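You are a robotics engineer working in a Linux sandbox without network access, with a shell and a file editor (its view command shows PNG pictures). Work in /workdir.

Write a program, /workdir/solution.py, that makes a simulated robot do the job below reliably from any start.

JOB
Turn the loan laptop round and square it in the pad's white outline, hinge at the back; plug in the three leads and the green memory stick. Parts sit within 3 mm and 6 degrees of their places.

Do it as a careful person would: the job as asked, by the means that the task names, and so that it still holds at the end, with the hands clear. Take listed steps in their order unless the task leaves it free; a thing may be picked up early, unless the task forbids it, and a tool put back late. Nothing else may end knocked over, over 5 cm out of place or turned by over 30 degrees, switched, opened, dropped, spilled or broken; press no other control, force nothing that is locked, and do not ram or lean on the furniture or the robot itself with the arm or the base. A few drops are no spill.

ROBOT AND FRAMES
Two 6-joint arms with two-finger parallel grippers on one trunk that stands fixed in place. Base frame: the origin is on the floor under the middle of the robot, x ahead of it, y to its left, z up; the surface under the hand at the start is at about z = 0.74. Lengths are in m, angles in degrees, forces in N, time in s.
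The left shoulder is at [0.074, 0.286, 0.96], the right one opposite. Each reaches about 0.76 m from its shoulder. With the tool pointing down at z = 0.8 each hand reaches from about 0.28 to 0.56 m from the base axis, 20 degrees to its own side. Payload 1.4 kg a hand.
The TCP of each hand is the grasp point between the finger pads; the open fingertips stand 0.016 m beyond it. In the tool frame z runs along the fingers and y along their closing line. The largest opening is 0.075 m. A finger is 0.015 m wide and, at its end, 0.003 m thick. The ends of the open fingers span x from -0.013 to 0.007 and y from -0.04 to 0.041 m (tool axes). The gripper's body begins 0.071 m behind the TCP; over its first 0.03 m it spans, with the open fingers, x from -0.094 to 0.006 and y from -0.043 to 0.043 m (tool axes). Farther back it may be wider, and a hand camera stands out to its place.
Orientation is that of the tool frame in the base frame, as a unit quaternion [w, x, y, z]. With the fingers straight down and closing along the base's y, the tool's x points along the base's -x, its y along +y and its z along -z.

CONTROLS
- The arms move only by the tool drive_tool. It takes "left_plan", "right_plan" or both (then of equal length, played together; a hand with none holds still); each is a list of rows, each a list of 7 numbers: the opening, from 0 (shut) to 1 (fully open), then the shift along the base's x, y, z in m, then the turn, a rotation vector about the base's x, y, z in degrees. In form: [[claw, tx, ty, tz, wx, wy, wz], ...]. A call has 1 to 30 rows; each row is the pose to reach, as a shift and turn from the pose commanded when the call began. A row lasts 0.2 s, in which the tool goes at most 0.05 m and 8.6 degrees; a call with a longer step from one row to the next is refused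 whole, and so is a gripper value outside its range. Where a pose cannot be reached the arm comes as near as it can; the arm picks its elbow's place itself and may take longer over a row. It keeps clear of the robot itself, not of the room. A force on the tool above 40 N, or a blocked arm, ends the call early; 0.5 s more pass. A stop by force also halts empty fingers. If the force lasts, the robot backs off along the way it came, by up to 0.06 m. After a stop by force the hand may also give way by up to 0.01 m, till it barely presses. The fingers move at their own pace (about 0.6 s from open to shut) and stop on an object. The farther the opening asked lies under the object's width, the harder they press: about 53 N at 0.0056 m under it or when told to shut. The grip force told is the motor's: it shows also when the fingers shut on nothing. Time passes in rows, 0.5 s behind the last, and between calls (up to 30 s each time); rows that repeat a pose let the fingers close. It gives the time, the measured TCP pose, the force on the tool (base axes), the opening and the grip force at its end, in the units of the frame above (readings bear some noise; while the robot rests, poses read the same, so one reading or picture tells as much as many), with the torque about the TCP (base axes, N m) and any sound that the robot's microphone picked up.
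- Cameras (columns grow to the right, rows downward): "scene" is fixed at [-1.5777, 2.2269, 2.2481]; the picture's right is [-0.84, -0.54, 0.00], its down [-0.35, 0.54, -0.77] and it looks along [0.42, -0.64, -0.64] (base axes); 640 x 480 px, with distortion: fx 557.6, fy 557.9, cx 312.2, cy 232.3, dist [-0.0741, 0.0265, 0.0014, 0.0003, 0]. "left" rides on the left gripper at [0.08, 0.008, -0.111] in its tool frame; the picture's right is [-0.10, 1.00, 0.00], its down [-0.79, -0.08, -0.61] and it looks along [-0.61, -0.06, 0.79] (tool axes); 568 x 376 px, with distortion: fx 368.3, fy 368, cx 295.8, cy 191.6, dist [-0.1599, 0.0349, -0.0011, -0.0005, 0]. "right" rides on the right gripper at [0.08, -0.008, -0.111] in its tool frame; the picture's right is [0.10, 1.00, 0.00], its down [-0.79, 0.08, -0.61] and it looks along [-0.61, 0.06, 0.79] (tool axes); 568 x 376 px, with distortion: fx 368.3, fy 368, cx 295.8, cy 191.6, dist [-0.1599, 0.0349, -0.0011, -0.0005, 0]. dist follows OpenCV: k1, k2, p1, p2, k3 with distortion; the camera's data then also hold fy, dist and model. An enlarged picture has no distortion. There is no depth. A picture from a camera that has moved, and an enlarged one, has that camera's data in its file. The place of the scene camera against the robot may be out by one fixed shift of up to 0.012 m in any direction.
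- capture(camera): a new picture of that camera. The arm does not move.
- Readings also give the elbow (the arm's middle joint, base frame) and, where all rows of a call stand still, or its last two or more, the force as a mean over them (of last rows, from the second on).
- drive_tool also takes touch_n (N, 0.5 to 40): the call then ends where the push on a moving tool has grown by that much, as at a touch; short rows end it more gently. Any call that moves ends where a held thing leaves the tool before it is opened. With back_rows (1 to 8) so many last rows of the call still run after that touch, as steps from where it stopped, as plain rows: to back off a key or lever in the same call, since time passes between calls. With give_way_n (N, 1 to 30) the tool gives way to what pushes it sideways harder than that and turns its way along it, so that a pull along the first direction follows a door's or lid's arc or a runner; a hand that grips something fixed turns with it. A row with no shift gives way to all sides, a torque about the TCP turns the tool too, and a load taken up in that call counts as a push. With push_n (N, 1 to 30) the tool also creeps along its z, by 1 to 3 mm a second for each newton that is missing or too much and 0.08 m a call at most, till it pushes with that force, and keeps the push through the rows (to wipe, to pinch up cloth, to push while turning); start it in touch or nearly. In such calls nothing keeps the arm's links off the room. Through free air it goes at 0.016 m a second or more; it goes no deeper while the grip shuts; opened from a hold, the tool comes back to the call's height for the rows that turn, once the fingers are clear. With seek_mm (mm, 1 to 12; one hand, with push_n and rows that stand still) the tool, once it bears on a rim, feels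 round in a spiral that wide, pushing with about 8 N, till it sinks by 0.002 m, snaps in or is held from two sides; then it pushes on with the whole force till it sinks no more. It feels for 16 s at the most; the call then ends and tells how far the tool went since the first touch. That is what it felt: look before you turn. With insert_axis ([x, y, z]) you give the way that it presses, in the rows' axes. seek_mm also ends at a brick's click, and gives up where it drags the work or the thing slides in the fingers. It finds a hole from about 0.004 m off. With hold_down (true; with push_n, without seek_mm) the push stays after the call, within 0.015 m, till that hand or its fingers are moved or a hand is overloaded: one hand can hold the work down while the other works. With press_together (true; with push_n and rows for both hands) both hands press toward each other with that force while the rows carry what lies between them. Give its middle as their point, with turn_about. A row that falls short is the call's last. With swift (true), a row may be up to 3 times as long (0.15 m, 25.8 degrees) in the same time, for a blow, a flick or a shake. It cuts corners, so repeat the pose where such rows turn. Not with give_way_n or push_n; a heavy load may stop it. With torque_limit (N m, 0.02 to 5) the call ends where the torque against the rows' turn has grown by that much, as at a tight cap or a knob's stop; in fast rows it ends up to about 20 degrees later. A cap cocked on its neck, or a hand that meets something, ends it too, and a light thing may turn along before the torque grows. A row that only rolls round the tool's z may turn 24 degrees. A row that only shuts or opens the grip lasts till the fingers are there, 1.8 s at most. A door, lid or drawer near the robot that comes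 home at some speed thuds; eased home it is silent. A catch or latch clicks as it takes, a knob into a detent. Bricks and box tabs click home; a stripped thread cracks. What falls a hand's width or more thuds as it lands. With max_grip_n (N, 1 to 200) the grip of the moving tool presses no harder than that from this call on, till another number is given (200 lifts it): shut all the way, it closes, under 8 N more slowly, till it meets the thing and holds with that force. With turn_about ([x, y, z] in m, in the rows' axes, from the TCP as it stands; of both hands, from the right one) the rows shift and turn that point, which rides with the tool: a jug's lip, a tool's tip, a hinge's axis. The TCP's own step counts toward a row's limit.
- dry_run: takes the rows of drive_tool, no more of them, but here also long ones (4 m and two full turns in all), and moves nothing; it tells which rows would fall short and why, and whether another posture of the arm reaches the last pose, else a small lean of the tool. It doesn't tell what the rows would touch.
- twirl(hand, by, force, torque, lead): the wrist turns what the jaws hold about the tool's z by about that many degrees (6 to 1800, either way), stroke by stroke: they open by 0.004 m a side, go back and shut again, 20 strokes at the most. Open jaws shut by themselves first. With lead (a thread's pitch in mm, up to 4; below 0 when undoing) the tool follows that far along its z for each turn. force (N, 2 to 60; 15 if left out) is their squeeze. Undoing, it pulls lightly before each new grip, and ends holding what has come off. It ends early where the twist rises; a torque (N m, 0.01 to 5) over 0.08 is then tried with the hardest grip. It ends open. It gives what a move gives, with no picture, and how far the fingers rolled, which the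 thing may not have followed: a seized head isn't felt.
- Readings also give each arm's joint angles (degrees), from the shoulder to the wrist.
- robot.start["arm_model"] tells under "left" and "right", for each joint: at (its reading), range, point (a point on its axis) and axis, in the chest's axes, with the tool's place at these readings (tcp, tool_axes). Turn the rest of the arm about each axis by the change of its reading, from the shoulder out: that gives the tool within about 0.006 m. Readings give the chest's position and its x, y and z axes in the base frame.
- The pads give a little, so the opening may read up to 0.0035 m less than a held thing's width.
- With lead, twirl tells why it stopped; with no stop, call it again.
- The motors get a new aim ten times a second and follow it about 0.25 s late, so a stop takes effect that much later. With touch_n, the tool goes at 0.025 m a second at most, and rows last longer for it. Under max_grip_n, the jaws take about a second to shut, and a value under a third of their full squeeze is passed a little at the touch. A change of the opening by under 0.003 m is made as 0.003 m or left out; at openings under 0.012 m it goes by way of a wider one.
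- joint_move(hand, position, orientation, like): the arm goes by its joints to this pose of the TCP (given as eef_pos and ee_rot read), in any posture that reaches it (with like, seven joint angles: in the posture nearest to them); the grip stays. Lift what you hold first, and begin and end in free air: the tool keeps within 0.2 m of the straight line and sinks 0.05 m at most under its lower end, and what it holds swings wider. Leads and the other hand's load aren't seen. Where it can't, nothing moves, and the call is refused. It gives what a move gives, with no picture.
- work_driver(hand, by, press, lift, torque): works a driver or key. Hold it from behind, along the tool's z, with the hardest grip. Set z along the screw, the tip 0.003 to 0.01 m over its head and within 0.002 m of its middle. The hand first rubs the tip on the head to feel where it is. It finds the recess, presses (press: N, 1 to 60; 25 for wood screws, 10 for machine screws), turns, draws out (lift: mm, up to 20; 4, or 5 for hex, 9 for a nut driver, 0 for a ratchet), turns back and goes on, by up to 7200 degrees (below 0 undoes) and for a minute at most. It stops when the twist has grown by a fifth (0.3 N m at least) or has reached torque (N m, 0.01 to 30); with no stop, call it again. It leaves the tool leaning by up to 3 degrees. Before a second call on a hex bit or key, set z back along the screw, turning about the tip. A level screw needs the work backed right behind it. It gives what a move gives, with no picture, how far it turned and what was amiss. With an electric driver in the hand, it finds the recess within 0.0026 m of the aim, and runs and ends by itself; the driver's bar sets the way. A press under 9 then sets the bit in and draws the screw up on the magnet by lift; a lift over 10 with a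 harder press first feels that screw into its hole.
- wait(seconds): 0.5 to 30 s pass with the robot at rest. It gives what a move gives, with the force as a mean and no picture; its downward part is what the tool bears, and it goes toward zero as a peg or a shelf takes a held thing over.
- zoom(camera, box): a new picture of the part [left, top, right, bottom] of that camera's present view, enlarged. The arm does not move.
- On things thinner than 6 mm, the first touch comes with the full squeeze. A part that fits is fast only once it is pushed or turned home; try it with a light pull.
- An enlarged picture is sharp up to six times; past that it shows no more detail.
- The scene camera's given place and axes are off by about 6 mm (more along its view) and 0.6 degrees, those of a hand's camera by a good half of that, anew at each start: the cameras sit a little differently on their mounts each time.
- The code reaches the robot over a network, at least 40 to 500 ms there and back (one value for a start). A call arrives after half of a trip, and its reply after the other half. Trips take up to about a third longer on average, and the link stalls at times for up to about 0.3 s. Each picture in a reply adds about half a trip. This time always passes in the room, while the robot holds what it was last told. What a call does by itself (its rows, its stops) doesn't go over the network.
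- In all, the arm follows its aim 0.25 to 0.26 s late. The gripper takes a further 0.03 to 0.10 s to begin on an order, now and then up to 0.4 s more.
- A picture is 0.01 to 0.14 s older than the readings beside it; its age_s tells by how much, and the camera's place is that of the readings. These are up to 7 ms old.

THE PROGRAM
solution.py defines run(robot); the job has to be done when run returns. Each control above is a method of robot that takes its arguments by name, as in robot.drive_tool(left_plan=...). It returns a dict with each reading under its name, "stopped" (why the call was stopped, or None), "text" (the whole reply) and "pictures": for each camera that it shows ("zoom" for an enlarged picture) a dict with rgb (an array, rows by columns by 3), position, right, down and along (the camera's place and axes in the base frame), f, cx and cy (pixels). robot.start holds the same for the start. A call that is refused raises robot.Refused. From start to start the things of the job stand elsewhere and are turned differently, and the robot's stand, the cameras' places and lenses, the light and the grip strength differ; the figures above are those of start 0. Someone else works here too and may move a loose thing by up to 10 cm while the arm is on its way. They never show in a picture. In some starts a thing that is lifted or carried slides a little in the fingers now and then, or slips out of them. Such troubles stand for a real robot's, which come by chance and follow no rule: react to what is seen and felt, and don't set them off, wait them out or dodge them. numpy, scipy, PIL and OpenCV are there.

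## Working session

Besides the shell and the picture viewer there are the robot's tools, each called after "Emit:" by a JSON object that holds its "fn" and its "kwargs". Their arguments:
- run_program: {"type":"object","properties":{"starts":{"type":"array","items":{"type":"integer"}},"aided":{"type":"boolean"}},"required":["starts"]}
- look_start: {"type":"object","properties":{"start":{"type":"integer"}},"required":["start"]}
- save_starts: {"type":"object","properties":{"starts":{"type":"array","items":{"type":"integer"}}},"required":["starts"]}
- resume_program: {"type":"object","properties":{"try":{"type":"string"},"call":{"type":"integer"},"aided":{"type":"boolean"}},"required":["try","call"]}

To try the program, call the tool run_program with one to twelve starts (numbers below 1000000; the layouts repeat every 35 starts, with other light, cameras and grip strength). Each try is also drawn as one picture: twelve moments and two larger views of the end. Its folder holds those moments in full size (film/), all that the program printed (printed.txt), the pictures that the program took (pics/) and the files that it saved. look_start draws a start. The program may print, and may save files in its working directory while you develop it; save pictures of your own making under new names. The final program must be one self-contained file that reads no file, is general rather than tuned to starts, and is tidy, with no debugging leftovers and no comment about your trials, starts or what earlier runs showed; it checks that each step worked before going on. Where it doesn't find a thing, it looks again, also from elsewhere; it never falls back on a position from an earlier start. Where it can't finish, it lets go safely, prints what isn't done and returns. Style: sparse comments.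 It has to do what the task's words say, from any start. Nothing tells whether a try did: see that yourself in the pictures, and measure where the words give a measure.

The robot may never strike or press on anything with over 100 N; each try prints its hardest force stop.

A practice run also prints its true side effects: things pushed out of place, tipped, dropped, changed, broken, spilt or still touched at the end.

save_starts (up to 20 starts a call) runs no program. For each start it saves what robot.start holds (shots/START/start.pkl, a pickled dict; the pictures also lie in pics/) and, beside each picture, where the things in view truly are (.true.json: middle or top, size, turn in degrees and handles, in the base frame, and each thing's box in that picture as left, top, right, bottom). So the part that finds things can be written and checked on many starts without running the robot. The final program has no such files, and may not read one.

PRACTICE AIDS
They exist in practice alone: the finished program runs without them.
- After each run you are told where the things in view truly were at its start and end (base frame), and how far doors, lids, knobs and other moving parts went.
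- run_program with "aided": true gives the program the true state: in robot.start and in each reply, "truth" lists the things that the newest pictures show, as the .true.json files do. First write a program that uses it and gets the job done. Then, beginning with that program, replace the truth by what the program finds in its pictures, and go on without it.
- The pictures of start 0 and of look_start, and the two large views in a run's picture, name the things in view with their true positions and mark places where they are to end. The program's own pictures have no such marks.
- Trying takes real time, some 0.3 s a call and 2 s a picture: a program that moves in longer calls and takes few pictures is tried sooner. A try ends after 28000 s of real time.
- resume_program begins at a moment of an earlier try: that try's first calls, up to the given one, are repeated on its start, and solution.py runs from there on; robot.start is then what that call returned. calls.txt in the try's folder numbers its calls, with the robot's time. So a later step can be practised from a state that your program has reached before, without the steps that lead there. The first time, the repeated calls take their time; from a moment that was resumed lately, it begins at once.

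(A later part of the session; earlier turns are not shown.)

```bash
cd /workdir && cat src/e_push.py src/z_main.py
```

```text
def slide(pose, twist, length):
    """The laptop's pose after a push of this length; the twist is in its own frame."""
    turn = twist[..., 2] * length
    way, angle = length * np.sinc(turn / (2 * np.pi)), pose[..., 2] + turn / 2
    cos, sin = np.cos(angle) * way, np.sin(angle) * way
    return pose + np.stack([cos * twist[..., 0] - sin * twist[..., 1], sin * twist[..., 0] + cos * twist[..., 1], turn], -1)


def carried(pose, P):
    """Points of the laptop, seen from above, for many poses at once."""
    cos, sin = np.cos(pose[..., 2]), np.sin(pose[..., 2])
    return pose[..., :2] + np.stack([cos * P[..., 0] - sin * P[..., 1], sin * P[..., 0] + cos * P[..., 1]], -1)


def misfit(pose):
    return norm(pose[..., :2], axis=-1) + 0.2 * np.abs(wrap(pose[..., 2]))


class Pusher:
    """Moves the laptop by pushing at its sides with shut fingers."""

    GYRATION, FRICTION, HEIGHT, STAND_OFF = 0.155, 5.5, 0.0065, 0.016
    TILTS = (0.13, 0.2, 0.35, 0.47, 0.53, 0.585, 0.635), (-15, -3, 0, 11, 21, 32, 42)

    def __init__(self, eyes):
        self.eyes, self.body, self.world = eyes, eyes.body, eyes.world
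        rows = []
        for axis, sign, share, slant in itertools.product((0, 1), (-1, 1), np.linspace(-1, 1, 9), (0, -0.2, 0.2)):
            out = sign * np.eye(3)[axis]
            contact = out * HALF[axis] + np.eye(3)[1 - axis] * share * (HALF[1 - axis] - 0.028)
            force = rz(slant) @ -out
            spin = np.cross(contact, force)[2] / self.GYRATION ** 2
            speed = -(force + spin * np.cross(EZ, contact)) @ out
            rows.append((contact, out, force * self.FRICTION / np.hypot(1, spin * self.GYRATION),
                         np.r_[force[:2], spin] / speed, np.full(3, abs(slant))))
        self.contact, self.out, self.force, self.twist, slants = np.array(rows).transpose(1, 0, 2)
        self.slanted, self.effort = slants[:, 0] > 0, 1.15

    def strain(self, arm, tip):
        """How far the arm has to stretch to these places; infinite where the hand may not go."""
        base = tip + self.world.x[:2]
        r = norm(base - arm.points[0, :2], axis=-1)
        clear = (base[..., 0] > 0.185) & (arm.side * base[..., 1] > -0.15) & (tip[..., 0] < 0.2) & (tip[..., 1] > -0.235)
        return np.where(clear & (r > self.TILTS[0][0]) & (r < self.TILTS[0][-1]), r, np.inf)

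    def plan(self, pose, barred, depth=4, width=40):
        """The first stroke (arm, contact, length) of the best series that a beam search finds."""
        poses, costs, firsts, best = pose[None], np.zeros(1), None, (np.inf, None)
        fee = min(0.07 * misfit(pose), 0.012)
        plugged = np.any([part.home & (norm((self.contact - part.port)[:, :2], axis=1) < 0.02) for part in self.world.parts], 0)
        for _ in range(depth):
            lengths = np.minimum(misfit(poses), 0.13)[:, None, None] * np.array([0.15, 0.3, 0.45, 0.6, 0.8, 1.0, 1.2])
            start = poses[:, None, None]
            end, half = (slide(start, self.twist[:, None], lengths * share) for share in (1, 0.5))
            tips = carried(start, (self.contact + self.STAND_OFF * self.out)[:, None]), carried(end, self.contact[:, None])
            strains = np.array([np.maximum(*(self.strain(arm, tip) for tip in tips)) for arm in self.body.arms])
            strains[:, :, plugged] = np.inf
            if firsts is None:
                for arm, contact in barred:
                    strains[self.body.arms.index(arm), :, norm(self.contact - contact, axis=1) < 0.01] = np.inf
            cost = costs[:, None, None] + fee + lengths * (0.15 + 0.06 * self.slanted[:, None] + 0.3 * np.maximum(
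                strains.min(0).clip(0, 1) - 0.55, 0)) + 3 * (self.trespass(half) + self.trespass(end))
            cost[np.isinf(strains.min(0))] = np.inf
            total = (cost + misfit(end)).ravel()
            order = np.argsort(total)[:8 * width]
            cells = np.round(end.reshape(-1, 3)[order] * [1, 1, 0.2] / min(0.12 * misfit(pose), 0.02))
            order = order[np.sort(np.unique(cells, axis=0, return_index=True)[1])][:width]
            order = order[np.isfinite(total[order])]
            if not len(order):
                break
            n, k, m = np.unravel_index(order, cost.shape)
            firsts = ([firsts[i] for i in n] if firsts else
                      [(self.body.arms[strains[:, 0, i, j].argmin()], i, lengths[0, 0, j]) for i, j in zip(k, m)])
            poses, costs = end[n, k, m], cost[n, k, m]
            best = min(best, (total[order[0]], firsts[0]), key=lambda item: item[0])
        if best[1] is None:
            raise Trouble('no side of the laptop is in reach')
        return best[1]

    @staticmethod
    def trespass(pose):
        """How far the laptop would stand toward the leaflet, the plugs or the table's edges."""
        cos, sin = np.abs(np.cos(pose[..., 2])), np.abs(np.sin(pose[..., 2]))
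        x, y, a, b = pose[..., 0], pose[..., 1], HALF[0] * cos + HALF[1] * sin, HALF[0] * sin + HALF[1] * cos
        return sum(np.maximum(over, 0) for over in (x + a - 0.235, -0.215 - y + b, -0.225 - x + a, y + b - 0.44))

    def hand_at(self, arm, tip):
        """Tool axes for working at this place: in the arm's own plane, leaning out as far as it needs."""
        way = self.world.to_base(tip)[:2] - arm.points[0, :2]
        return facing(np.arctan2(way[1], way[0]), np.interp(norm(way), *self.TILTS) * DEG)

    def touching(self, arm, k, pose, gap=0.0, rise=0.0):
        """Joint angles with the fingers at contact k of a laptop at this pose, and the force for sliding it."""
        contact, out = from_laptop(pose, self.contact[k]), rz(pose[2]) @ self.out[k]
        R = self.hand_at(arm, contact + self.STAND_OFF * out)
        flank = (FINGER @ R.T @ -out).max()
        tip = contact + (gap + flank) * out + (self.HEIGHT + rise) * EZ
        force = rz(pose[2]) @ self.force[k] - 0.6 * norm(self.force[k]) * max(R[:, 2] @ out, 0) * EZ
        return self.world.reach(arm, tip, R), force

    def stroke(self, arm, k, length):
        """Carry out one push; tells whether the hand could go there."""
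        body, world, pose = self.body, self.world, self.world.laptop
        along = lambda s, **offsets: self.touching(arm, k, slide(pose, self.twist[k], s), **offsets)
        try:
            above, beside = (along(0, gap=self.STAND_OFF - 0.004, rise=rise)[0] for rise in (0.045, 0))
            end = along(length + 0.005)[0]
        except Trouble:
            return False
        self.eyes.rest(self.eyes.other(arm))
        if not body.can_go(arm, above, beside, end):
            return False
        arm.claw = 0.0
        self.eyes.travel(arm, above, (above + beside) / 2, beside)
        if world.tip(arm)[2] > LID - 0.006:
            return True
        q, force = along(0, gap=-0.002)
        body.play({arm: arm.ramp(q + arm.lead(q, q - arm.q) + arm.load(0.35 * force), 3)}, hold=2)
        if length > 0.02 or misfit(slide(pose, self.twist[k], length)) > 0.06:
            length = self.sweep(arm, k, pose, length - 0.003)
        else:
            length = self.nudge(arm, k, pose, force, length)
        clear = [along(length, gap=gap, rise=rise)[0] for gap, rise in ((0.012, 0.002), (0.016, 0.02), (0.016, 0.05))]
        body.go(arm, *clear, hold=0)
        world.expect_laptop(slide(pose, self.twist[k], length), 0.001 + 0.12 * length)
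        return True

    def sweep(self, arm, k, pose, length):
        """Slide the laptop along in one move, and learn what force that takes; gives how far it went."""
        steps = np.r_[np.linspace(0, length, 3 + int(length / 0.01)), length + 0.008]
        path = [self.touching(arm, k, slide(pose, self.twist[k], s)) for s in steps]
        aims = [q + arm.load(self.effort * force, q) + arm.lead(q, ahead - q) for (q, force), (ahead, _) in zip(path, path[1:])]
        self.body.play({arm: arm.ramp(aims[0], 2) + aims[1:]}, hold=1)
        end = slide(pose, self.twist[k], length)
        short = (self.world.tip(arm) - self.world.tip(arm, path[-2][0])) @ rz(end[2]) @ self.out[k]
        if self.world.tip(arm)[2] < LID - 0.008:
            self.effort = np.clip(self.effort + np.clip(12 * short, -0.1, 0.1), 0.9, 1.8)
        return length - np.clip(short, -0.02, 0.03)

    def nudge(self, arm, k, pose, force, length):
        """Tap the laptop along in steps that shrink toward the end; gives how far it went."""
        inward = rz(pose[2]) @ -self.out[k]
        way = rz(pose[2]) @ (self.twist[k] * [1, 1, 0] + self.twist[k, 2] * np.cross(EZ, self.contact[k]))
        rest, start, gone, strength = arm.aim, None, 0.0, 0.6 * self.effort
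        for _ in range(45):
            aim = rest + arm.step(gone * way)
            self.body.play({arm: [aim + arm.load(strength * force), aim]}, hold=1, swift=True)
            start = self.world.tip(arm) if start is None else start
            step = (self.world.tip(arm) - start) @ inward - gone
            gone += step
            left = length - gone
            if left < max(0.0003, 0.4 * step):
                break
            pace = 0.2 if left > 0.004 else 0.12
            strength += pace if step < 0.1 * left else pace / 3 if step < 0.3 * left else -0.2 if step > 0.8 * left else 0
            strength = min(strength, 2.4 * self.effort, 15 / norm(force))
        return gone

    def squared(self, within):
        pose = self.world.laptop
        return norm(pose[:2]) < within and abs(pose[2]) < within / 0.14

    def square(self):
        """Push until the laptop stands in the outline."""
        barred = []
        for _ in range(45):
            if self.squared(0.0012):
                return
            arm, k, length = self.plan(self.world.laptop, barred)
            if self.stroke(arm, k, length):
                barred = []
                self.eyes.survey(arm, max(0.001, 0.05 * misfit(self.world.laptop)))
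            else:
                barred.append((arm, self.contact[k]))
        raise Trouble('the laptop would not settle in the outline')


class Job:
    """The steps in their order; after any trouble it frees the hands, looks again and goes on with what is left."""

    ROUNDS, TRIES = 14, 4

    def __init__(self, robot):
        self.body = Body(robot)
        self.world = World(self.body)
        self.eyes = Eyes(self.body, self.world)
        self.pusher = Pusher(self.eyes)
        self.plugger = Plugger(self.pusher)
        self.begun, self.tries = False, {part: 0 for part in self.world.parts}

    def attempt(self, step):
        try:
            step()
            return True
        except (Trouble, self.body.robot.Refused) as trouble:
            print('Trouble:', trouble)
            return False

    def square(self, within):
        """Look where the laptop is, and square it if it stands farther off than this."""
        arm = self.body.right
        self.eyes.rest(self.body.left)
        self.eyes.survey(arm, max(0.001, 0.05 * misfit(self.world.laptop)))
        if not self.pusher.squared(within):
            self.pusher.square()

    def work(self):
        if not self.begun:
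            self.eyes.begin()
            self.begun = True
            self.pusher.square()
        else:
            self.square(0.002)
        for part in self.world.parts:
            if not part.home and self.tries[part] < self.TRIES:
                self.tries[part] += 1
                self.plugger.plug(part)
        self.square(0.002)
        self.plugger.inspect([part for part in self.world.parts if part.home])

    def run(self):
        for _ in range(self.ROUNDS):
            if self.attempt(self.work):
                break
            self.attempt(self.plugger.free_hands)
        for arm in self.body.arms:
            self.attempt(lambda: self.eyes.rest(arm))
        if not (self.world.found and self.pusher.squared(0.003)):
            print('Not done: the laptop is not square in the outline.')
        for part in self.world.parts:
            if not part.home:
                print(f'Not done: the {part.name} is not plugged in.')


def run(robot):
    Job(robot).run()
```

```bash
cd /workdir && cat src/f_plug.py
```

```text
def compose(a, b):
    return a[0] + a[1] @ b[0], a[1] @ b[1]


def inverse(a):
    return -a[0] @ a[1], a[1].T


def yaw_of(R):
    return np.arctan2(-R[0, 1], R[1, 1])


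class Grip:
    """A way to take a part: by its sides or by its ends. Only an upright grip by the sides serves for plugging."""

    def __init__(self, part, tilt, roll=0, by_ends=False):
        self.part, self.tilt, self.roll, self.by_ends = part, tilt * DEG, roll * DEG, by_ends
        self.width = 2 * part.half[1] + part.nose if by_ends else 2 * part.half[0]
        self.opening = self.width + (0.02 if by_ends else 0.022)
        self.upright = not roll and not by_ends

    @classmethod
    def choices(cls, part):
        yield from (cls(part, tilt) for tilt in (30, 22, 38, 14))
        if not part.corded:
            yield from (cls(part, tilt, by_ends=True) for tilt in (-25, -35, -10, -45, 10, 30))
        yield from (cls(part, tilt, roll) for roll in (-9, 9, -15, 15, -21, 21, -27, 27) for tilt in (30, 15, 42))

    def at(self, pose):
        """Where the fingertips go, and the tool's axes, for a part that lies at this pose."""
        part = self.part
        along = part.nose / 2 if self.by_ends else part.half[1] - 0.02 - 0.003 * (not part.corded)
        spot = pose[0] + rz(yaw_of(pose[1])) @ [0, along, self.width / 2 * abs(np.sin(self.roll)) - part.half[2]]
        return spot, facing(yaw_of(pose[1]) + np.pi / 2 * (not self.by_ends), self.tilt, self.roll)


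class Fetcher:
    """Finds the parts and handles them with the right hand."""

    HOVER = 0.035
    OVERVIEWS = ((0.04, -0.33), (-0.1, -0.33), (0.12, -0.42), (-0.05, -0.45), (0.1, -0.24), (-0.12, -0.22), (0.2, -0.33))

    def __init__(self, eyes):
        self.eyes, self.body, self.world, self.arm = eyes, eyes.body, eyes.world, eyes.body.right
        self.source = self.grip = None

    def fetch(self, part):
        """Find the part and take it in a grip from which it can go in."""
        for x, y in self.OVERVIEWS:
            view = self.eyes.look_down(np.array([x, y, 0]))
            for pose in part.find(view, (x, y), 0.2)[:2] if view else ():
                if norm(pose[0] - part.seat(self.world.laptop)[0]) > 0.015 and self.pick(part, pose):
                    return
        raise Trouble(f'the {part.name} could not be found and picked up')

    def pick(self, part, pose):
        """Take the part from about this pose, shifting it first if it lies awkwardly; tells whether the hand has it."""
        for _ in range(4):
            pose = self.hover(part, pose)
            if pose is None:
                break
            if self.take(part, pose):
                if self.grip.upright:
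                    self.gauge(part)
                    return True
                pose = self.lay(part, self.handy_place(part))
        return False

    def choose_grip(self, part, pose):
        body, world, arm = self.body, self.world, self.arm
        for grip in Grip.choices(part):
            spot, R = grip.at(pose)
            path = [world.joints(arm, spot + shift - R @ FINGERTIP, R) for shift in ([0, 0, self.HOVER], [-0.01, 0, -0.008])]
            if min(margin for _, margin in path) > 2.5 * DEG and body.can_go(arm, *(q for q, _ in path)):
                return grip
        raise Trouble(f'the {part.name} lies out of reach')

    def hover(self, part, pose):
        """Bring the open hand over the part; gives its pose as seen from there, or None."""
        arm = self.arm
        for _ in range(4):
            self.grip = self.choose_grip(part, pose)
            spot, R = self.grip.at(pose)
            arm.claw = self.grip.opening / OPENING
            self.eyes.travel(arm, self.world.reach(arm, spot + self.HOVER * EZ, R), floor=0.045)
            view = self.eyes.look(arm)
            found = part.find(view, pose[0], 0.12)
            if not found:
                break
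            before, pose = pose, min(found, key=lambda other: norm(other[0] - pose[0]) + 0.01 * norm(other[1] - pose[1]))
            if norm(pose[0] - before[0]) < 0.01 and norm(rvec(pose[1] @ before[1].T)) < 10 * DEG:
                return part.fit(self.eyes.close_up(view, pose[0], 0.04), pose, part.LYING, (0.002, 0.001, 0.0006))[0]
        return None

    def creep(self, q, force=np.zeros(3)):
        """One short move toward q, with the lead that friction and this force need."""
        arm = self.arm
        self.body.play({arm: arm.ramp(q + arm.lead(q, q - arm.q) + arm.load(force, q))}, hold=2)

    def take(self, part, pose):
        """Go down to the desk and shut the fingers; tells whether they have the part between them."""
        body, world, arm = self.body, self.world, self.arm
        spot, R = self.grip.at(pose)
        body.go(arm, world.reach(arm, spot + 0.016 * EZ, R))
        self.creep(world.reach(arm, spot + (0.003 + 0.011 * abs(np.sin(self.grip.roll))) * EZ, R))
        self.creep(world.reach(arm, spot, R), -2.5 * EZ)
        body.grip(arm, 0)
        if abs(arm.gap - self.grip.width + 0.0008) > (0.0015 if self.grip.upright else 0.0035):
            self.let_go(part)
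            return False
        p, R = compose(inverse(world.tool(arm)), pose)
        self.source, part.grasp = pose, (p * [1, self.grip.by_ends, 1], R)
        return True

    def gauge(self, part):
        """Work out how the part sits in the fingers, while they still touch the desk."""
        world, arm, desk = self.world, self.arm, self.source[0][2] - part.half[2]
        view = self.look(part)
        world.update(lambda: world.tip(arm)[2] - desk, 0.0007)
        world.place_camera(view)
        p, R = world.tool(arm)
        across = R[:, 1] * np.sign(part.grasp[1][1, 0])
        ahead = unit(np.cross(EZ, across))
        pose = np.r_[self.held(part)[0][:2], self.source[0][2]], np.column_stack([across, ahead, np.cross(across, ahead)])
        part.grasp = compose(inverse((p, R)), pose)
        self.refit(part, view, np.array([0.0001, 0.0025, 0.0004, 0.5 * DEG, 0.1 * DEG, 0.1 * DEG]), 0.0025)

    def held(self, part):
        return compose(self.world.tool(self.arm), part.grasp)

    def holding(self, part, pose):
        """Joint angles that bring the held part to this pose."""
        p, R = compose(pose, inverse(part.grasp))
        return self.world.reach(self.arm, p + R @ FINGERTIP, R)

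    def look(self, part):
        part.pose = self.held(part)
        return self.eyes.look(self.arm)

    def refit(self, part, view, sigma, reach):
        """Fit the part in the fingers to an enlarged picture; gives the share of its outline that was found."""
        zoom = self.eyes.close_up(view, self.held(part)[0], 0.028)
        part.pose, share = part.fit(zoom, self.held(part), sigma, (reach, 0.001, 0.0006), True)
        part.grasp = compose(inverse(self.world.tool(self.arm)), part.pose)
        return share

    def carry(self, part, *poses):
        """Lift the held part just clear of the others and take it through these poses."""
        p, R = self.held(part)
        self.body.go(self.arm, *(self.holding(part, pose) for pose in ((np.r_[p[:2], 0.03], R), *poses)))
        if self.arm.gap < self.grip.width - 0.004:
            raise Trouble(f'the {part.name} slipped out of the fingers')

    def handy_place(self, part):
        """A free place before the part's port."""
        return part.lying(part.port[0], -0.207, 0) if part.corded else part.lying(part.port[0] + 0.008, -0.285, 0)

    def lay(self, part, pose):
        """Put the held part down at this pose, and give that back."""
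        self.carry(part, (pose[0] + 0.022 * EZ, pose[1]), (pose[0] + 0.008 * EZ, pose[1]))
        self.creep(self.holding(part, pose), -1.5 * EZ)
        self.let_go(part)
        return pose

    def let_go(self, part):
        body, world, arm = self.body, self.world, self.arm
        body.play({arm: [arm.q]}, hold=1)
        body.grip(arm, self.grip.opening)
        part.pose = part.grasp = None
        p, R = world.tool(arm)
        body.go(arm, *(world.joints(arm, p + rise * EZ, R)[0] for rise in (0.02, 0.04)))


class Plugger:
    """Pushes the parts into their ports with the right hand while the left one backs the laptop."""

    FORCES = (2, 4, 6, 9, 12, 15, 18, 21, 24, 27, 30)
    FLEX = 0.0003

    def __init__(self, pusher):
        self.pusher, self.eyes, self.body, self.world = pusher, pusher.eyes, pusher.body, pusher.world
        self.fetcher, self.arm, self.helper = Fetcher(self.eyes), self.body.right, self.body.left
        self.braced = None

    def plug(self, part):
        self.brace(part)
        self.fetcher.fetch(part)
        self.fetcher.carry(part, self.before_port(part, [0, -0.035, 0.02]))
        self.insert(part)
        self.fetcher.let_go(part)
        self.unbrace()
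        part.home = True
        if not self.seen_home(part, self.eyes.look(self.arm)):
            self.inspect([part])

    def check_laptop(self):
        if not self.pusher.squared(0.004):
            raise Trouble('the laptop has moved')

    def brace(self, part):
        """Set the left fingers against the laptop's far side, in line with the port."""
        body, world, arm = self.body, self.world, self.helper

        def fingers(gap, rise):
            edge = from_laptop(world.laptop, np.array([part.port[0], HALF[1], 0.007]))
            R = about(EX, 12 * DEG) @ self.pusher.hand_at(arm, edge)
            return world.reach(arm, edge + ((FINGER @ R.T @ -EY).max() + gap) * EY + rise * EZ, R)

        arm.claw = 0.0
        self.eyes.travel(arm, fingers(0.014, 0.045), floor=0.05)
        body.anchor(arm, fingers(0.014, 0.045))
        self.eyes.look(arm)
        self.check_laptop()
        self.braced = arm.q.copy()
        body.go(arm, fingers(0.013, 0.022), fingers(0.012, 0))
        if world.tip(arm)[2] > LID - 0.008:
            raise Trouble('the left fingers found no room behind the laptop')
        touch = fingers(0, 0)
        body.play({arm: arm.ramp(touch + arm.lead(touch, touch - arm.q) + arm.load(-2 * EY), 4)}, hold=2)
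        self.braced = arm.q.copy()

    def unbrace(self):
        if self.braced is not None:
            p, R = self.world.tool(self.helper)
            self.braced = None
            self.body.go(self.helper, *(self.world.joints(self.helper, p + way, R)[0]
                                        for way in ([0, 0.012, 0], [0, 0.015, 0.05])), hold=0)

    def before_port(self, part, offset):
        """The part's pose when its nose's tip is at this offset from the port."""
        laptop = self.world.laptop
        return from_laptop(laptop, part.port + offset - EY * (part.half[1] + part.nose)), rz(laptop[2])

    def nose(self, part):
        """The offset of the held part's nose from its port."""
        p, R = self.fetcher.held(part)
        return to_laptop(self.world.laptop, p + R[:, 1] * (part.half[1] + part.nose)) - part.port

    def slope(self, part):
        """How steeply the camera looks down on the port. The part's place is least sure along that line."""
        way = to_laptop(self.world.laptop, self.eyes.last[self.arm].p) - part.port
        return way[2] / way[1]

    def presenting(self, part, aside, depth):
        """Joint angles with the nose at this depth on the line of sight that passes the port so far aside."""
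        offset = [aside[0], depth, aside[1] + self.slope(part) * min(depth, 0.002)]
        return self.fetcher.holding(part, self.before_port(part, offset))

    def insert(self, part):
        """Feel for the port, each time at the likeliest place that is left, until the part snaps in."""
        grid = np.stack(np.meshgrid(*[np.linspace(-0.005, 0.005, 41)] * 2), -1)
        odds = (1 + (norm(grid, axis=-1) / 0.0012) ** 2) ** -2
        for attempt in range(12):
            aside = grid.reshape(-1, 2)[cv2.GaussianBlur(odds, (0, 0), 3).argmax()]
            self.line_up(part, aside)
            tried = self.press(part, aside, thorough=attempt % 4 == 3)
            if self.body.snapped:
                return
            odds *= 1 - 0.85 * np.exp(-0.5 * (norm(grid - tried, axis=-1) / 0.001) ** 2)
            self.body.go(self.arm, self.fetcher.holding(part, self.before_port(part, self.nose(part) * [1, 0, 1] - 0.012 * EY)))
        raise Trouble(f'the {part.name} would not go in')

    def line_up(self, part, aside):
        """Look at the port, then bring the nose up to it."""
        fetcher = self.fetcher
        self.body.go(self.arm, fetcher.holding(part, self.before_port(part, [0, -0.028, 0.002])))
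        fetcher.look(part)
        self.check_laptop()
        for depth in (-0.018, -0.013, -0.009, -0.007):
            fetcher.creep(self.presenting(part, aside, depth))
        fetcher.look(part)
        self.body.snapped = False
        for depth in (-0.005, -0.003, -0.001, 0.001, 0.003):
            fetcher.creep(self.presenting(part, aside, min(depth, self.nose(part)[1] + 0.003)))

    def press(self, part, aside, thorough):
        """Push harder and harder until the part snaps in or proves to bear on the rim; gives where it first bore."""
        depths, tried = [], None
        for force in self.FORCES:
            self.squeeze(self.presenting(part, aside, self.nose(part)[1] + 0.001), part, force)
            x, y, z = self.nose(part)
            depths.append(y - self.FLEX * force)
            tried = np.array([x, z - self.slope(part) * min(y, 0.002)]) if tried is None else tried
            stuck = force >= 12 and depths[-1] - depths[0] < 0.001 and depths[-1] < 0.0045
            if self.body.snapped or stuck and not thorough:
                break
        self.squeeze(self.arm.q, part, 0, rows=5)
        self.world.expect_laptop(self.world.laptop, 0.001)
        return tried

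    def squeeze(self, q, part, force, rows=3):
        """Push the part toward q with this force, and the laptop back with nearly as much."""
        arm, helper, inward = self.arm, self.helper, rz(self.world.laptop[2])[:, 1]
        counter = max(force - 2.0, 1.5) * (-inward - 0.4 * EZ)
        self.body.play({arm: arm.ramp(q + arm.lead(q, q - arm.q) + arm.load(force * inward, q, part.grasp[0]), rows),
                        helper: helper.ramp(self.braced + helper.load(counter, self.braced, FINGERTIP - 0.017 * EZ), rows)},
                       hold=2)

    def seen_home(self, part, view):
        """Whether this picture shows the part in its port."""
        seat = part.seat(self.world.laptop)
        if not view.inside(view.free, view.project(seat[0])):
            return False
        sigma = np.array([0.002, 0.004, 0.0005, DEG, DEG, 3 * DEG])
        pose, share = part.fit(self.eyes.close_up(view, seat[0], 0.035), seat, sigma, (0.004, 0.002, 0.001, 0.0006))
        return share > 0.4 and norm(pose[0] - seat[0]) < 0.003

    def inspect(self, parts):
        """Look from above, and from more than one place if need be, whether these parts are in their ports."""
        for x, y in ((0, -0.19), (0.06, -0.21), (-0.06, -0.17), (0, -0.25)):
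            view = parts and self.eyes.look_down(np.array([x, y, 0]))
            parts = [part for part in parts if not (view and self.seen_home(part, view))]
        for part in parts:
            part.home = False
        if parts:
            raise Trouble(f'the {parts[0].name} is not seen in its port')

    def free_hands(self):
        """Put down what the hand holds, and take the fingers from the laptop."""
        fetcher = self.fetcher
        try:
            for part in self.world.parts:
                if part.grasp and self.arm.gap > 0.005:
                    if self.nose(part)[1] > -0.012:
                        self.body.go(self.arm, fetcher.holding(part, self.before_port(part, self.nose(part) * [1, 0, 1] - 0.02 * EY)))
                    fetcher.lay(part, fetcher.source)
        finally:
            for part in self.world.parts:
                if part.grasp:
                    fetcher.let_go(part)
            self.unbrace()
```

```bash
cd /workdir && cat tools/full.py tools/dbg.py tools/lib.py tools/t_det.py tools/t_reach.py tools/t_parts.py; cat mk build sh py; ls runs view | head -120
```

```text
def go(robot, job=None):
    job = job or Job(robot); w, b, g = job.world, job.body, job.plugger; f = g.fetcher; A = b.right; trace_fits(robot)
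    def wrap_(obj, name, before=None, after=None):
        fn = getattr(obj, name)
        def call(*a, **k):
            before and before(*a, **k)
            r = fn(*a, **k)
            after and after(r, *a, **k)
            return r
        setattr(obj, name, call)
    def P(*a): print(robot.n, *a)
    def lap(): return f'lap {mm(w.laptop[:2])} {w.laptop[2]/DEG:.1f} true {lapt(robot, w)}'
    wrap_(job.pusher, 'stroke', None, lambda r, arm, k, l: P('stroke', arm.hand, k, mm(l), r))
    wrap_(job.eyes, 'look', None, lambda v, arm: P('  look', arm.hand, int(v.sound), int(v.placed), len(v.ports), lap()))
    def plug0(part): P('=====', part.name); snap(robot, f'plug_{part.colour}_{job.tries[part]}', b, w)
    wrap_(g, 'plug', plug0)
    wrap_(f, 'hover', None, lambda r, part, pose: P('hover', mm(pose[0]), r and (mm(r[0]), round(yaw_of(r[1])/DEG)), tru(robot, w, part), f.grip and (round(f.grip.tilt/DEG), round(f.grip.roll/DEG), f.grip.by_ends)))
    wrap_(f, 'take', None, lambda r, part, pose: P('take', r, A.gap, mm(w.tip(A))))
    wrap_(f, 'gauge', None, lambda r, part: P('gauged', mm(part.pose[0]), tru(robot, w, part)))
    wrap_(f, 'look', None, lambda v, part: P('   held', mm(part.pose[0]), tru(robot, w, part), 'nose', mm(g.nose(part))))
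    wrap_(g, 'line_up', None, lambda r, part, aside: P('lined', mm(aside), mm(g.nose(part))))
    wrap_(g, 'squeeze', None, lambda r, q, part, F, **k: P('   F', F, mm(g.nose(part)), A.force, b.left.force, sounds(b)))
    wrap_(g, 'press', None, lambda r, part, aside, **k: P('PRESS', part.colour, 'IN' if b.snapped else 'MISS', mm(r), mm(g.nose(part))))
    wrap_(g, 'seen_home', None, lambda r, part, v: P('seen_home', part.colour, r, tru(robot, w, part)))
    wrap_(b, 'take', None, lambda r, reply: (reply.get('heard') not in (None, 'snap') or reply.get('stopped')) and P('!!!', reply.get('heard'), reply.get('stopped')))
    job.run()
    P('END', lap(), [p.home for p in w.parts], b.reply['clock'])


import pickle, time, os
np.set_printoptions(precision=1, suppress=True, linewidth=200)
LOG = []
class Spy:
    def __init__(s, robot): s._r = robot; s.start = robot.start; s.Refused = robot.Refused; s.n = 0; s.truth = {}; s.w = None; LOG.append(('start', None, robot.start))
    def __getattr__(s, name):
        if name.startswith('__'): raise AttributeError(name)
        def call(**kw):
            r = getattr(s._r, name)(**kw); s.n += 1
            for t in r.get('truth') or []: s.truth[t['name']] = t
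            LOG.append((name, kw, r)); return r
        return call
def dump(): pickle.dump(LOG, open('log.pkl', 'wb'))
def mm(v): return np.round(np.asarray(v)*1000, 1)
def snap(robot, name, b, w, **extra):
    pickle.dump(dict(start=robot.start, n=robot.n, truth=robot.truth, x=w.x, P=w.P, reply=b.reply, extra=extra, parts=[(p.pose, p.grasp, p.home) for p in w.parts], sighted=[a.hand for a in w.sighted],
                     arms=[(a.aim, a.claw, w.seen_at[a]) for a in b.arms]), open(f'snap_{name}.pkl', 'wb'))
    print('SNAP', name, robot.n)
def restore(robot, path):
    s = pickle.load(open(path, 'rb')); robot.start = s['start']; robot.n = s['n']; robot.truth = s['truth']
    b = Body(robot); w = World(b); e = Eyes(b, w); w.x[:len(s['x'])] = s['x']; w.P[:len(s['x']), :len(s['x'])] = s['P']; w.found = True; b.take(s['reply'])
    for a, (aim, claw, seen) in zip(b.arms, s['arms']): a.aim, a.claw, w.seen_at[a] = aim, claw, seen
    for p, st in zip(w.parts, s.get('parts', [])): p.pose, p.grasp, p.home = st
    w.sighted = {a for a in b.arms if a.hand in s.get('sighted', [])}
    LOG[0] = ('start', path, s['start'])
    return b, w, e, s['extra']
def origin(w): return np.r_[np.round((w.x[:2]-[0.02, 0.045])/0.05)*0.05+[0.02, 0.045], 0.741]
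def lapt(robot, w):
    t = robot.truth.get('loan laptop')
    return (mm(t['centre'][:2]-origin(w)[:2]), t['yaw']+90) if t else None
def run(robot):
    robot = Spy(robot)
    try: go(robot)
    finally: dump(); save_fits()

NAMES = ('black power plug', 'yellow network plug', 'white screen plug', 'green memory stick')
def draw_part(im,v,part,pose,z=1,col=(0,0,255),o=(0,0)):
    p,R=pose; P=part.silhouette((v.p-p)@R)[0]; P=np.vstack([P,[0,part.half[1]+part.nose,0]])
    for u in v.project(p+P@R.T): cv2.circle(im,tuple(np.round(((u-o+0.5)*z-0.5)*16).astype(int)),20,col,-1,cv2.LINE_AA,4)
FITS = []
def trace_fits(robot):
    fit = Part.fit
    def f(s, view, pose, sigma, *a, **k):
        r = fit(s, view, pose, sigma, *a, **k)
        if not view.dist.any():
            im = (255*(view.rgb[:, :, ::-1]/255.)**0.7).astype(np.uint8).copy(); draw_part(im, view, s, pose, col=(255, 200, 0)); draw_part(im, view, s, r[0])
            for u in [view.project(from_laptop(view.laptop, s.port))]: cv2.drawMarker(im, tuple(int(k) for k in u), (0, 255, 0), 0, 14)
            d = mm((r[0][0]-pose[0])@pose[1]); im = im[::-1, ::-1].copy(); cv2.putText(im, f'{robot.n} {r[1]:.2f} {d}', (3, 18), 0, 0.6, (0, 255, 255), 2); FITS.append(im)
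            print('     fit', robot.n, s.colour, round(r[1], 2), d, rvec(pose[1].T@r[0][1])/DEG)
        return r
    Part.fit = f
def save_fits():
    for k in range(0, len(FITS), 20):
        ims = [cv2.resize(i, (426, 282), interpolation=cv2.INTER_AREA) for i in FITS[k:k+20]]; ims += [ims[0]*0]*(-len(ims) % 4)
        cv2.imwrite(f'fits{k//20}.png', np.vstack([np.hstack(ims[i:i+4]) for i in range(0, len(ims), 4)]))
def tru(robot, w, part):
    t = robot.truth.get(NAMES[w.parts.index(part)])
    if not t: return None
    c = np.array(t['centre'])-origin(w); R = rz(t['yaw']*DEG)
    return mm(c-R[:, 1]*(part.nose-0.01*part.corded)/2), t['yaw'], t.get('tilt')
def sounds(b): return [v for k, v in b.reply.items() if 'sound' in k or 'heard' in k] + [l for l in b.reply['text'].split('\n') if 'click' in l or 'thud' in l]
import glob,pickle,time,sys,json
for f in sorted(glob.glob('/workdir/src/[a-x]_*.py')): exec(compile(open(f).read(),f,'exec'))
from mont import mont,bright
np.set_printoptions(precision=1,suppress=True,linewidth=200)
class Fake:
    def __init__(s,start): s.start=start
def load_start(s): return Fake(pickle.load(open(f'/workdir/shots/{s}/start.pkl','rb')))
ORG={0:(.42,.145),3:(.42,.045),7:(.47,.245),10:(.37,.045),12:(.52,.045),15:(.47,.045),25:(.52,.145),26:(.32,.145),32:(.47,.195)}
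for ks,o in(((1,2,5,9,14,30),(.37,.195)),((4,18,22,31),(.37,.145)),((6,8,24),(.37,.245)),((11,19),(.47,.095)),((13,27,29),(.47,.145)),((16,23),(.37,.095)),((17,33),(.42,.195)),((20,34),(.42,.145)),((21,28),(.42,.245))):
    for k in ks: ORG[k]=o
def truelap(T,s=None):
    T={t['name']:t for t in T}; L=T['loan laptop']; l=T['loan laptop lid']
    h=np.array(l['pivot'])-np.array(L['centre']); a=np.degrees(np.arctan2(h[1],h[0]))
    y=L['yaw']+90; y=y+180*np.round((a-y)/180); o=(0,0) if s is None else ORG[s%35]
    return np.array([L['centre'][0]-o[0],L['centre'][1]-o[1],wrap(np.radians(y))])
def show(v,lap,z=1,rot=True):
    im=bright(v.rgb[:,:,::-1]); im[~v.free]=im[~v.free]//4*3
    im=cv2.resize(im,None,fx=z,fy=z,interpolation=cv2.INTER_CUBIC)
    P,hit,n,found,kind,group=match_marks(v,lap,3)
    W=P if lap is None else np.where(kind[:,None]>LINE,from_laptop(lap,P),P); uv=v.project(W); good=found&(np.abs(((uv-hit)*n).sum(1))<1.5)
    for u,g in zip(uv,good): cv2.circle(im,tuple(np.round(((u+0.5)*z-0.5)*16).astype(int)),14,(0,255,0) if g else (0,0,255),-1,cv2.LINE_AA,4)
    return im[::-1,::-1].copy() if rot else im
def replay(run,observe=True):
    log=pickle.load(open(glob.glob(f'/workdir/runs/{run}*')[0]+'/log.pkl','rb')); b=Body(Fake(log[0][2])); w=World(b); whole={}; n0=0
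    if log[0][1]:
        s=pickle.load(open(log[0][1],'rb')); n=len(s['x']); w.x[:n]=s['x']; w.P[:n,:n]=s['P']; w.found=True; b.take(s['reply']); n0=s['n']
        for a,(aim,claw,seen) in zip(b.arms,s['arms']): a.aim,a.claw,w.seen_at[a]=aim,claw,seen
    for i,(name,kw,r) in enumerate(log[1:],n0+1):
        if 'left_joint angles' in r: b.take(r)
        v=None
        if name in('capture','zoom'):
            a=b.left if kw['camera']=='left' else b.right; o=b.right if a is b.left else b.left
            if name=='capture':
                v=whole[a]=View(r['pictures'][a.hand],a); v.sound=v.placed=None; observe and w.observe(v,o)
            else: v=View(r['pictures']['zoom'],a,whole[a]); w.place_camera(v)
        yield i,name,kw,r,v,b,w
NAMES=('black power plug','yellow network plug','white screen plug','green memory stick')
def draw_part(im,v,part,pose,z=1,col=(0,0,255),o=(0,0)):
    p,R=pose; P=part.silhouette((v.p-p)@R)[0]; P=np.vstack([P,[0,part.half[1]+part.nose,0]])
    for u in v.project(p+P@R.T): cv2.circle(im,tuple(np.round(((u-o+0.5)*z-0.5)*16).astype(int)),14,col,-1,cv2.LINE_AA,4)
def crop_part(v,part,pose,size=280,half=0.032,label='',extra=None):
    c=v.project(pose[0]); h=half*v.f[0]/norm(pose[0]-v.p); z=size/2/h; o=c-h
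    im=cv2.warpAffine(bright(v.rgb[:,:,::-1]),np.array([[z,0,(0.5-o[0])*z-0.5],[0,z,(0.5-o[1])*z-0.5]]),(size,size),flags=cv2.INTER_CUBIC)
    if extra is not None: draw_part(im,v,part,extra,z,(255,200,0),o)
    draw_part(im,v,part,pose,z,(0,0,255),o); im=im[::-1,::-1].copy(); cv2.putText(im,label,(3,14),0,0.45,(0,255,255),1); return im
def true_part(t,part,s):
    c=np.array(t['centre'])-[*ORG[s%35],.741]; R=rz(t['yaw']*DEG); return c-R[:,1]*(part.nose-0.01*part.corded)/2,R
from lib import *
import os,re
def collect(run):
    """views from the right hand in which parts truly lie on the desk"""
    s=int(run.split('start')[1]); out=[]
    for i,name,kw,r,v,b,w in replay(run):
        if name=='capture' and v.arm is b.right and w.found and b.right.gap<0.001 or name=='capture' and v.arm is b.right and b.right.gap>0.025:
            T={t['name']:t for t in r.get('truth') or []}; tr={}
            for n,p in zip(NAMES,w.parts):
                if n in T and T[n]['centre'][2]<0.7495: tr[p.colour]=true_part(T[n],p,s)
            if tr and norm(w.laptop[:2])<0.01:
                v.arm=None; v.rgb=v.rgb.astype(np.uint8)
                for k in ('soft','hue','warm','lum','yellow','tint'): delattr(v,k)
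                out.append((run,i,v,tr,b.right.gap))
    pickle.dump(out,open(f'/workdir/view/det_{run}.pkl','wb'))
def load(run):
    if not os.path.exists(f'/workdir/view/det_{run}.pkl'): collect(run)
    for run,i,v,tr,gap in pickle.load(open(f'/workdir/view/det_{run}.pkl','rb')):
        v.rgb=v.rgb.astype(np.float32); v.lum=v.rgb.mean(2); v.yellow=v.rgb[...,0]-v.rgb[...,2]*np.exp(-v.grey_hue); yield run,i,v,tr,gap
if __name__=='__main__':
    parts={p.colour:p for p in make_parts()}
    for run,idx,col in (('025_start5',(101,),'black'),('025_start0',(215,230,238,246,254,264,279),'white'),('025_start26',(173,),'white'),('025_start21',range(151,190),'black'),('025_start7',(220,243),'black')):
        for _,i,v,tr,gap in load(run):
            if min(abs(i-k) for k in idx)<=2 and col in tr:
                p=parts[col]; t=tr[col]; print(run,i,gap,'true',t[0]*1000,round(yaw_of(t[1])/DEG),'shown',v.shows(t[0]))
                for g in p.sightings(v,t[0],0.2):
                    pose,sh=p.fit(v,g,p.LYING); print('     ',pose[0]*1000,round(yaw_of(pose[1])/DEG),round(sh,2),round(p.contrast(v,pose),2))
                cv2.imwrite(f'/workdir/view/d_{run}_{i}.png',bright(v.rgb[::-1,::-1,::-1]))
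from lib import *
b=Body(load_start(0)); A=b.right; parts=make_parts()
for o in sorted(set(ORG.values())):
    row=[]
    for part in parts:
        c=[]
        for tilt in (14,22,30,38,46,54):
            R=facing(90*DEG,tilt*DEG); m=[]
            for y,z in ((-0.183,0.005),(-0.225,0.03)):
                q,mg=A.solve(np.array([o[0]+part.port[0],o[1]+y,.741+z])-R@FINGERTIP,R); m.append(mg)
            c.append(f'{max(min(m)/DEG,-9):3.0f}')
        row.append(''.join(c))
    print(o,[k for k in ORG if ORG[k]==o][:2],' |'.join(row))
from lib import *
for s in range(35):
    T={}
    for f in glob.glob(f'/workdir/shots/{s}/pics/*.true.json'):
        d=json.load(open(f)); d=d if isinstance(d,list) else d.get('things',d)
        for t in d: T[t['name']]=t
    o=np.array([*ORG[s],.741]); row=[]
    for n,p in zip(NAMES,make_parts()):
        if n in T:
            c,R=true_part(T[n],p,s); b=c+o; row.append(f'{b[0]*1000:4.0f},{b[1]*1000:4.0f} ({c[0]*1000:4.0f},{c[1]*1000:4.0f}) {T[n]["yaw"]:4.0f}')
        else: row.append('-')
    print(f'{s:2d}',ORG[s],' | '.join(row))
print(list(T))
#!/bin/bash
cd /workdir; ./build src/z_main.py tools/dbg.py tools/full.py "$@"
#!/bin/bash
cd /workdir; cat src/[a-x]_*.py "$@" > solution.py; python3 -m py_compile solution.py
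#!/bin/bash
# sh RUN [from] [count]
f=$(ls /workdir/runs/$1/trace.txt 2>/dev/null || ls /workdir/runs/$1/printed.txt)
sed 's/array(//g; s/\])/]/g; s/  */ /g' $f | grep -v "^SNAP" | grep -v "${4:- look }" | tail -n +${2:-1} | head -${3:-60} | cut -c1-170
#!/bin/bash
cd /workdir; OMP_NUM_THREADS=1 OPENBLAS_NUM_THREADS=1 PYTHONPATH=$PYTHONPATH:/workdir/tools python3 "$@" 2>&1 | sed 's/np.float64//g;s/np.float32//g;s/np.int64//g'
runs:
002_start1
004_start0
005_start32
006_start1
006_start18
006_start22
006_start27
006_start32
006_start7
007_start18
008_start18
008_start32
009_start18
010_start18
011_start18
012_start32
013_start32
014_start26
015_start0
015_start18
016_start12
016_start18
016_start26
017_start12
017_start7
018_start18
019_start18
020_start18
021_start18
022_start18
023_start18
024_start18
025_start0
025_start12
025_start21
025_start26
025_start5
025_start7

view:
a.png
all_left.png
all_right.png
all_scene.png
b.png
ba.pkl
d_025_start0_215.png
d_025_start0_230.png
d_025_start0_238.png
d_025_start0_246.png
d_025_start0_264.png
d_025_start0_279.png
d_025_start21_150.png
d_025_start21_160.png
d_025_start21_165.png
d_025_start21_170.png
d_025_start21_175.png
d_025_start21_178.png
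d_025_start21_181.png
d_025_start21_184.png
d_025_start21_187.png
d_025_start21_190.png
d_025_start26_173.png
d_025_start5_101.png
d_025_start7_220.png
d_025_start7_243.png
det_025_start0.pkl
det_025_start21.pkl
det_025_start26.pkl
det_025_start5.pkl
det_025_start7.pkl
lay.pkl
m.png
m2.png
z.png
```

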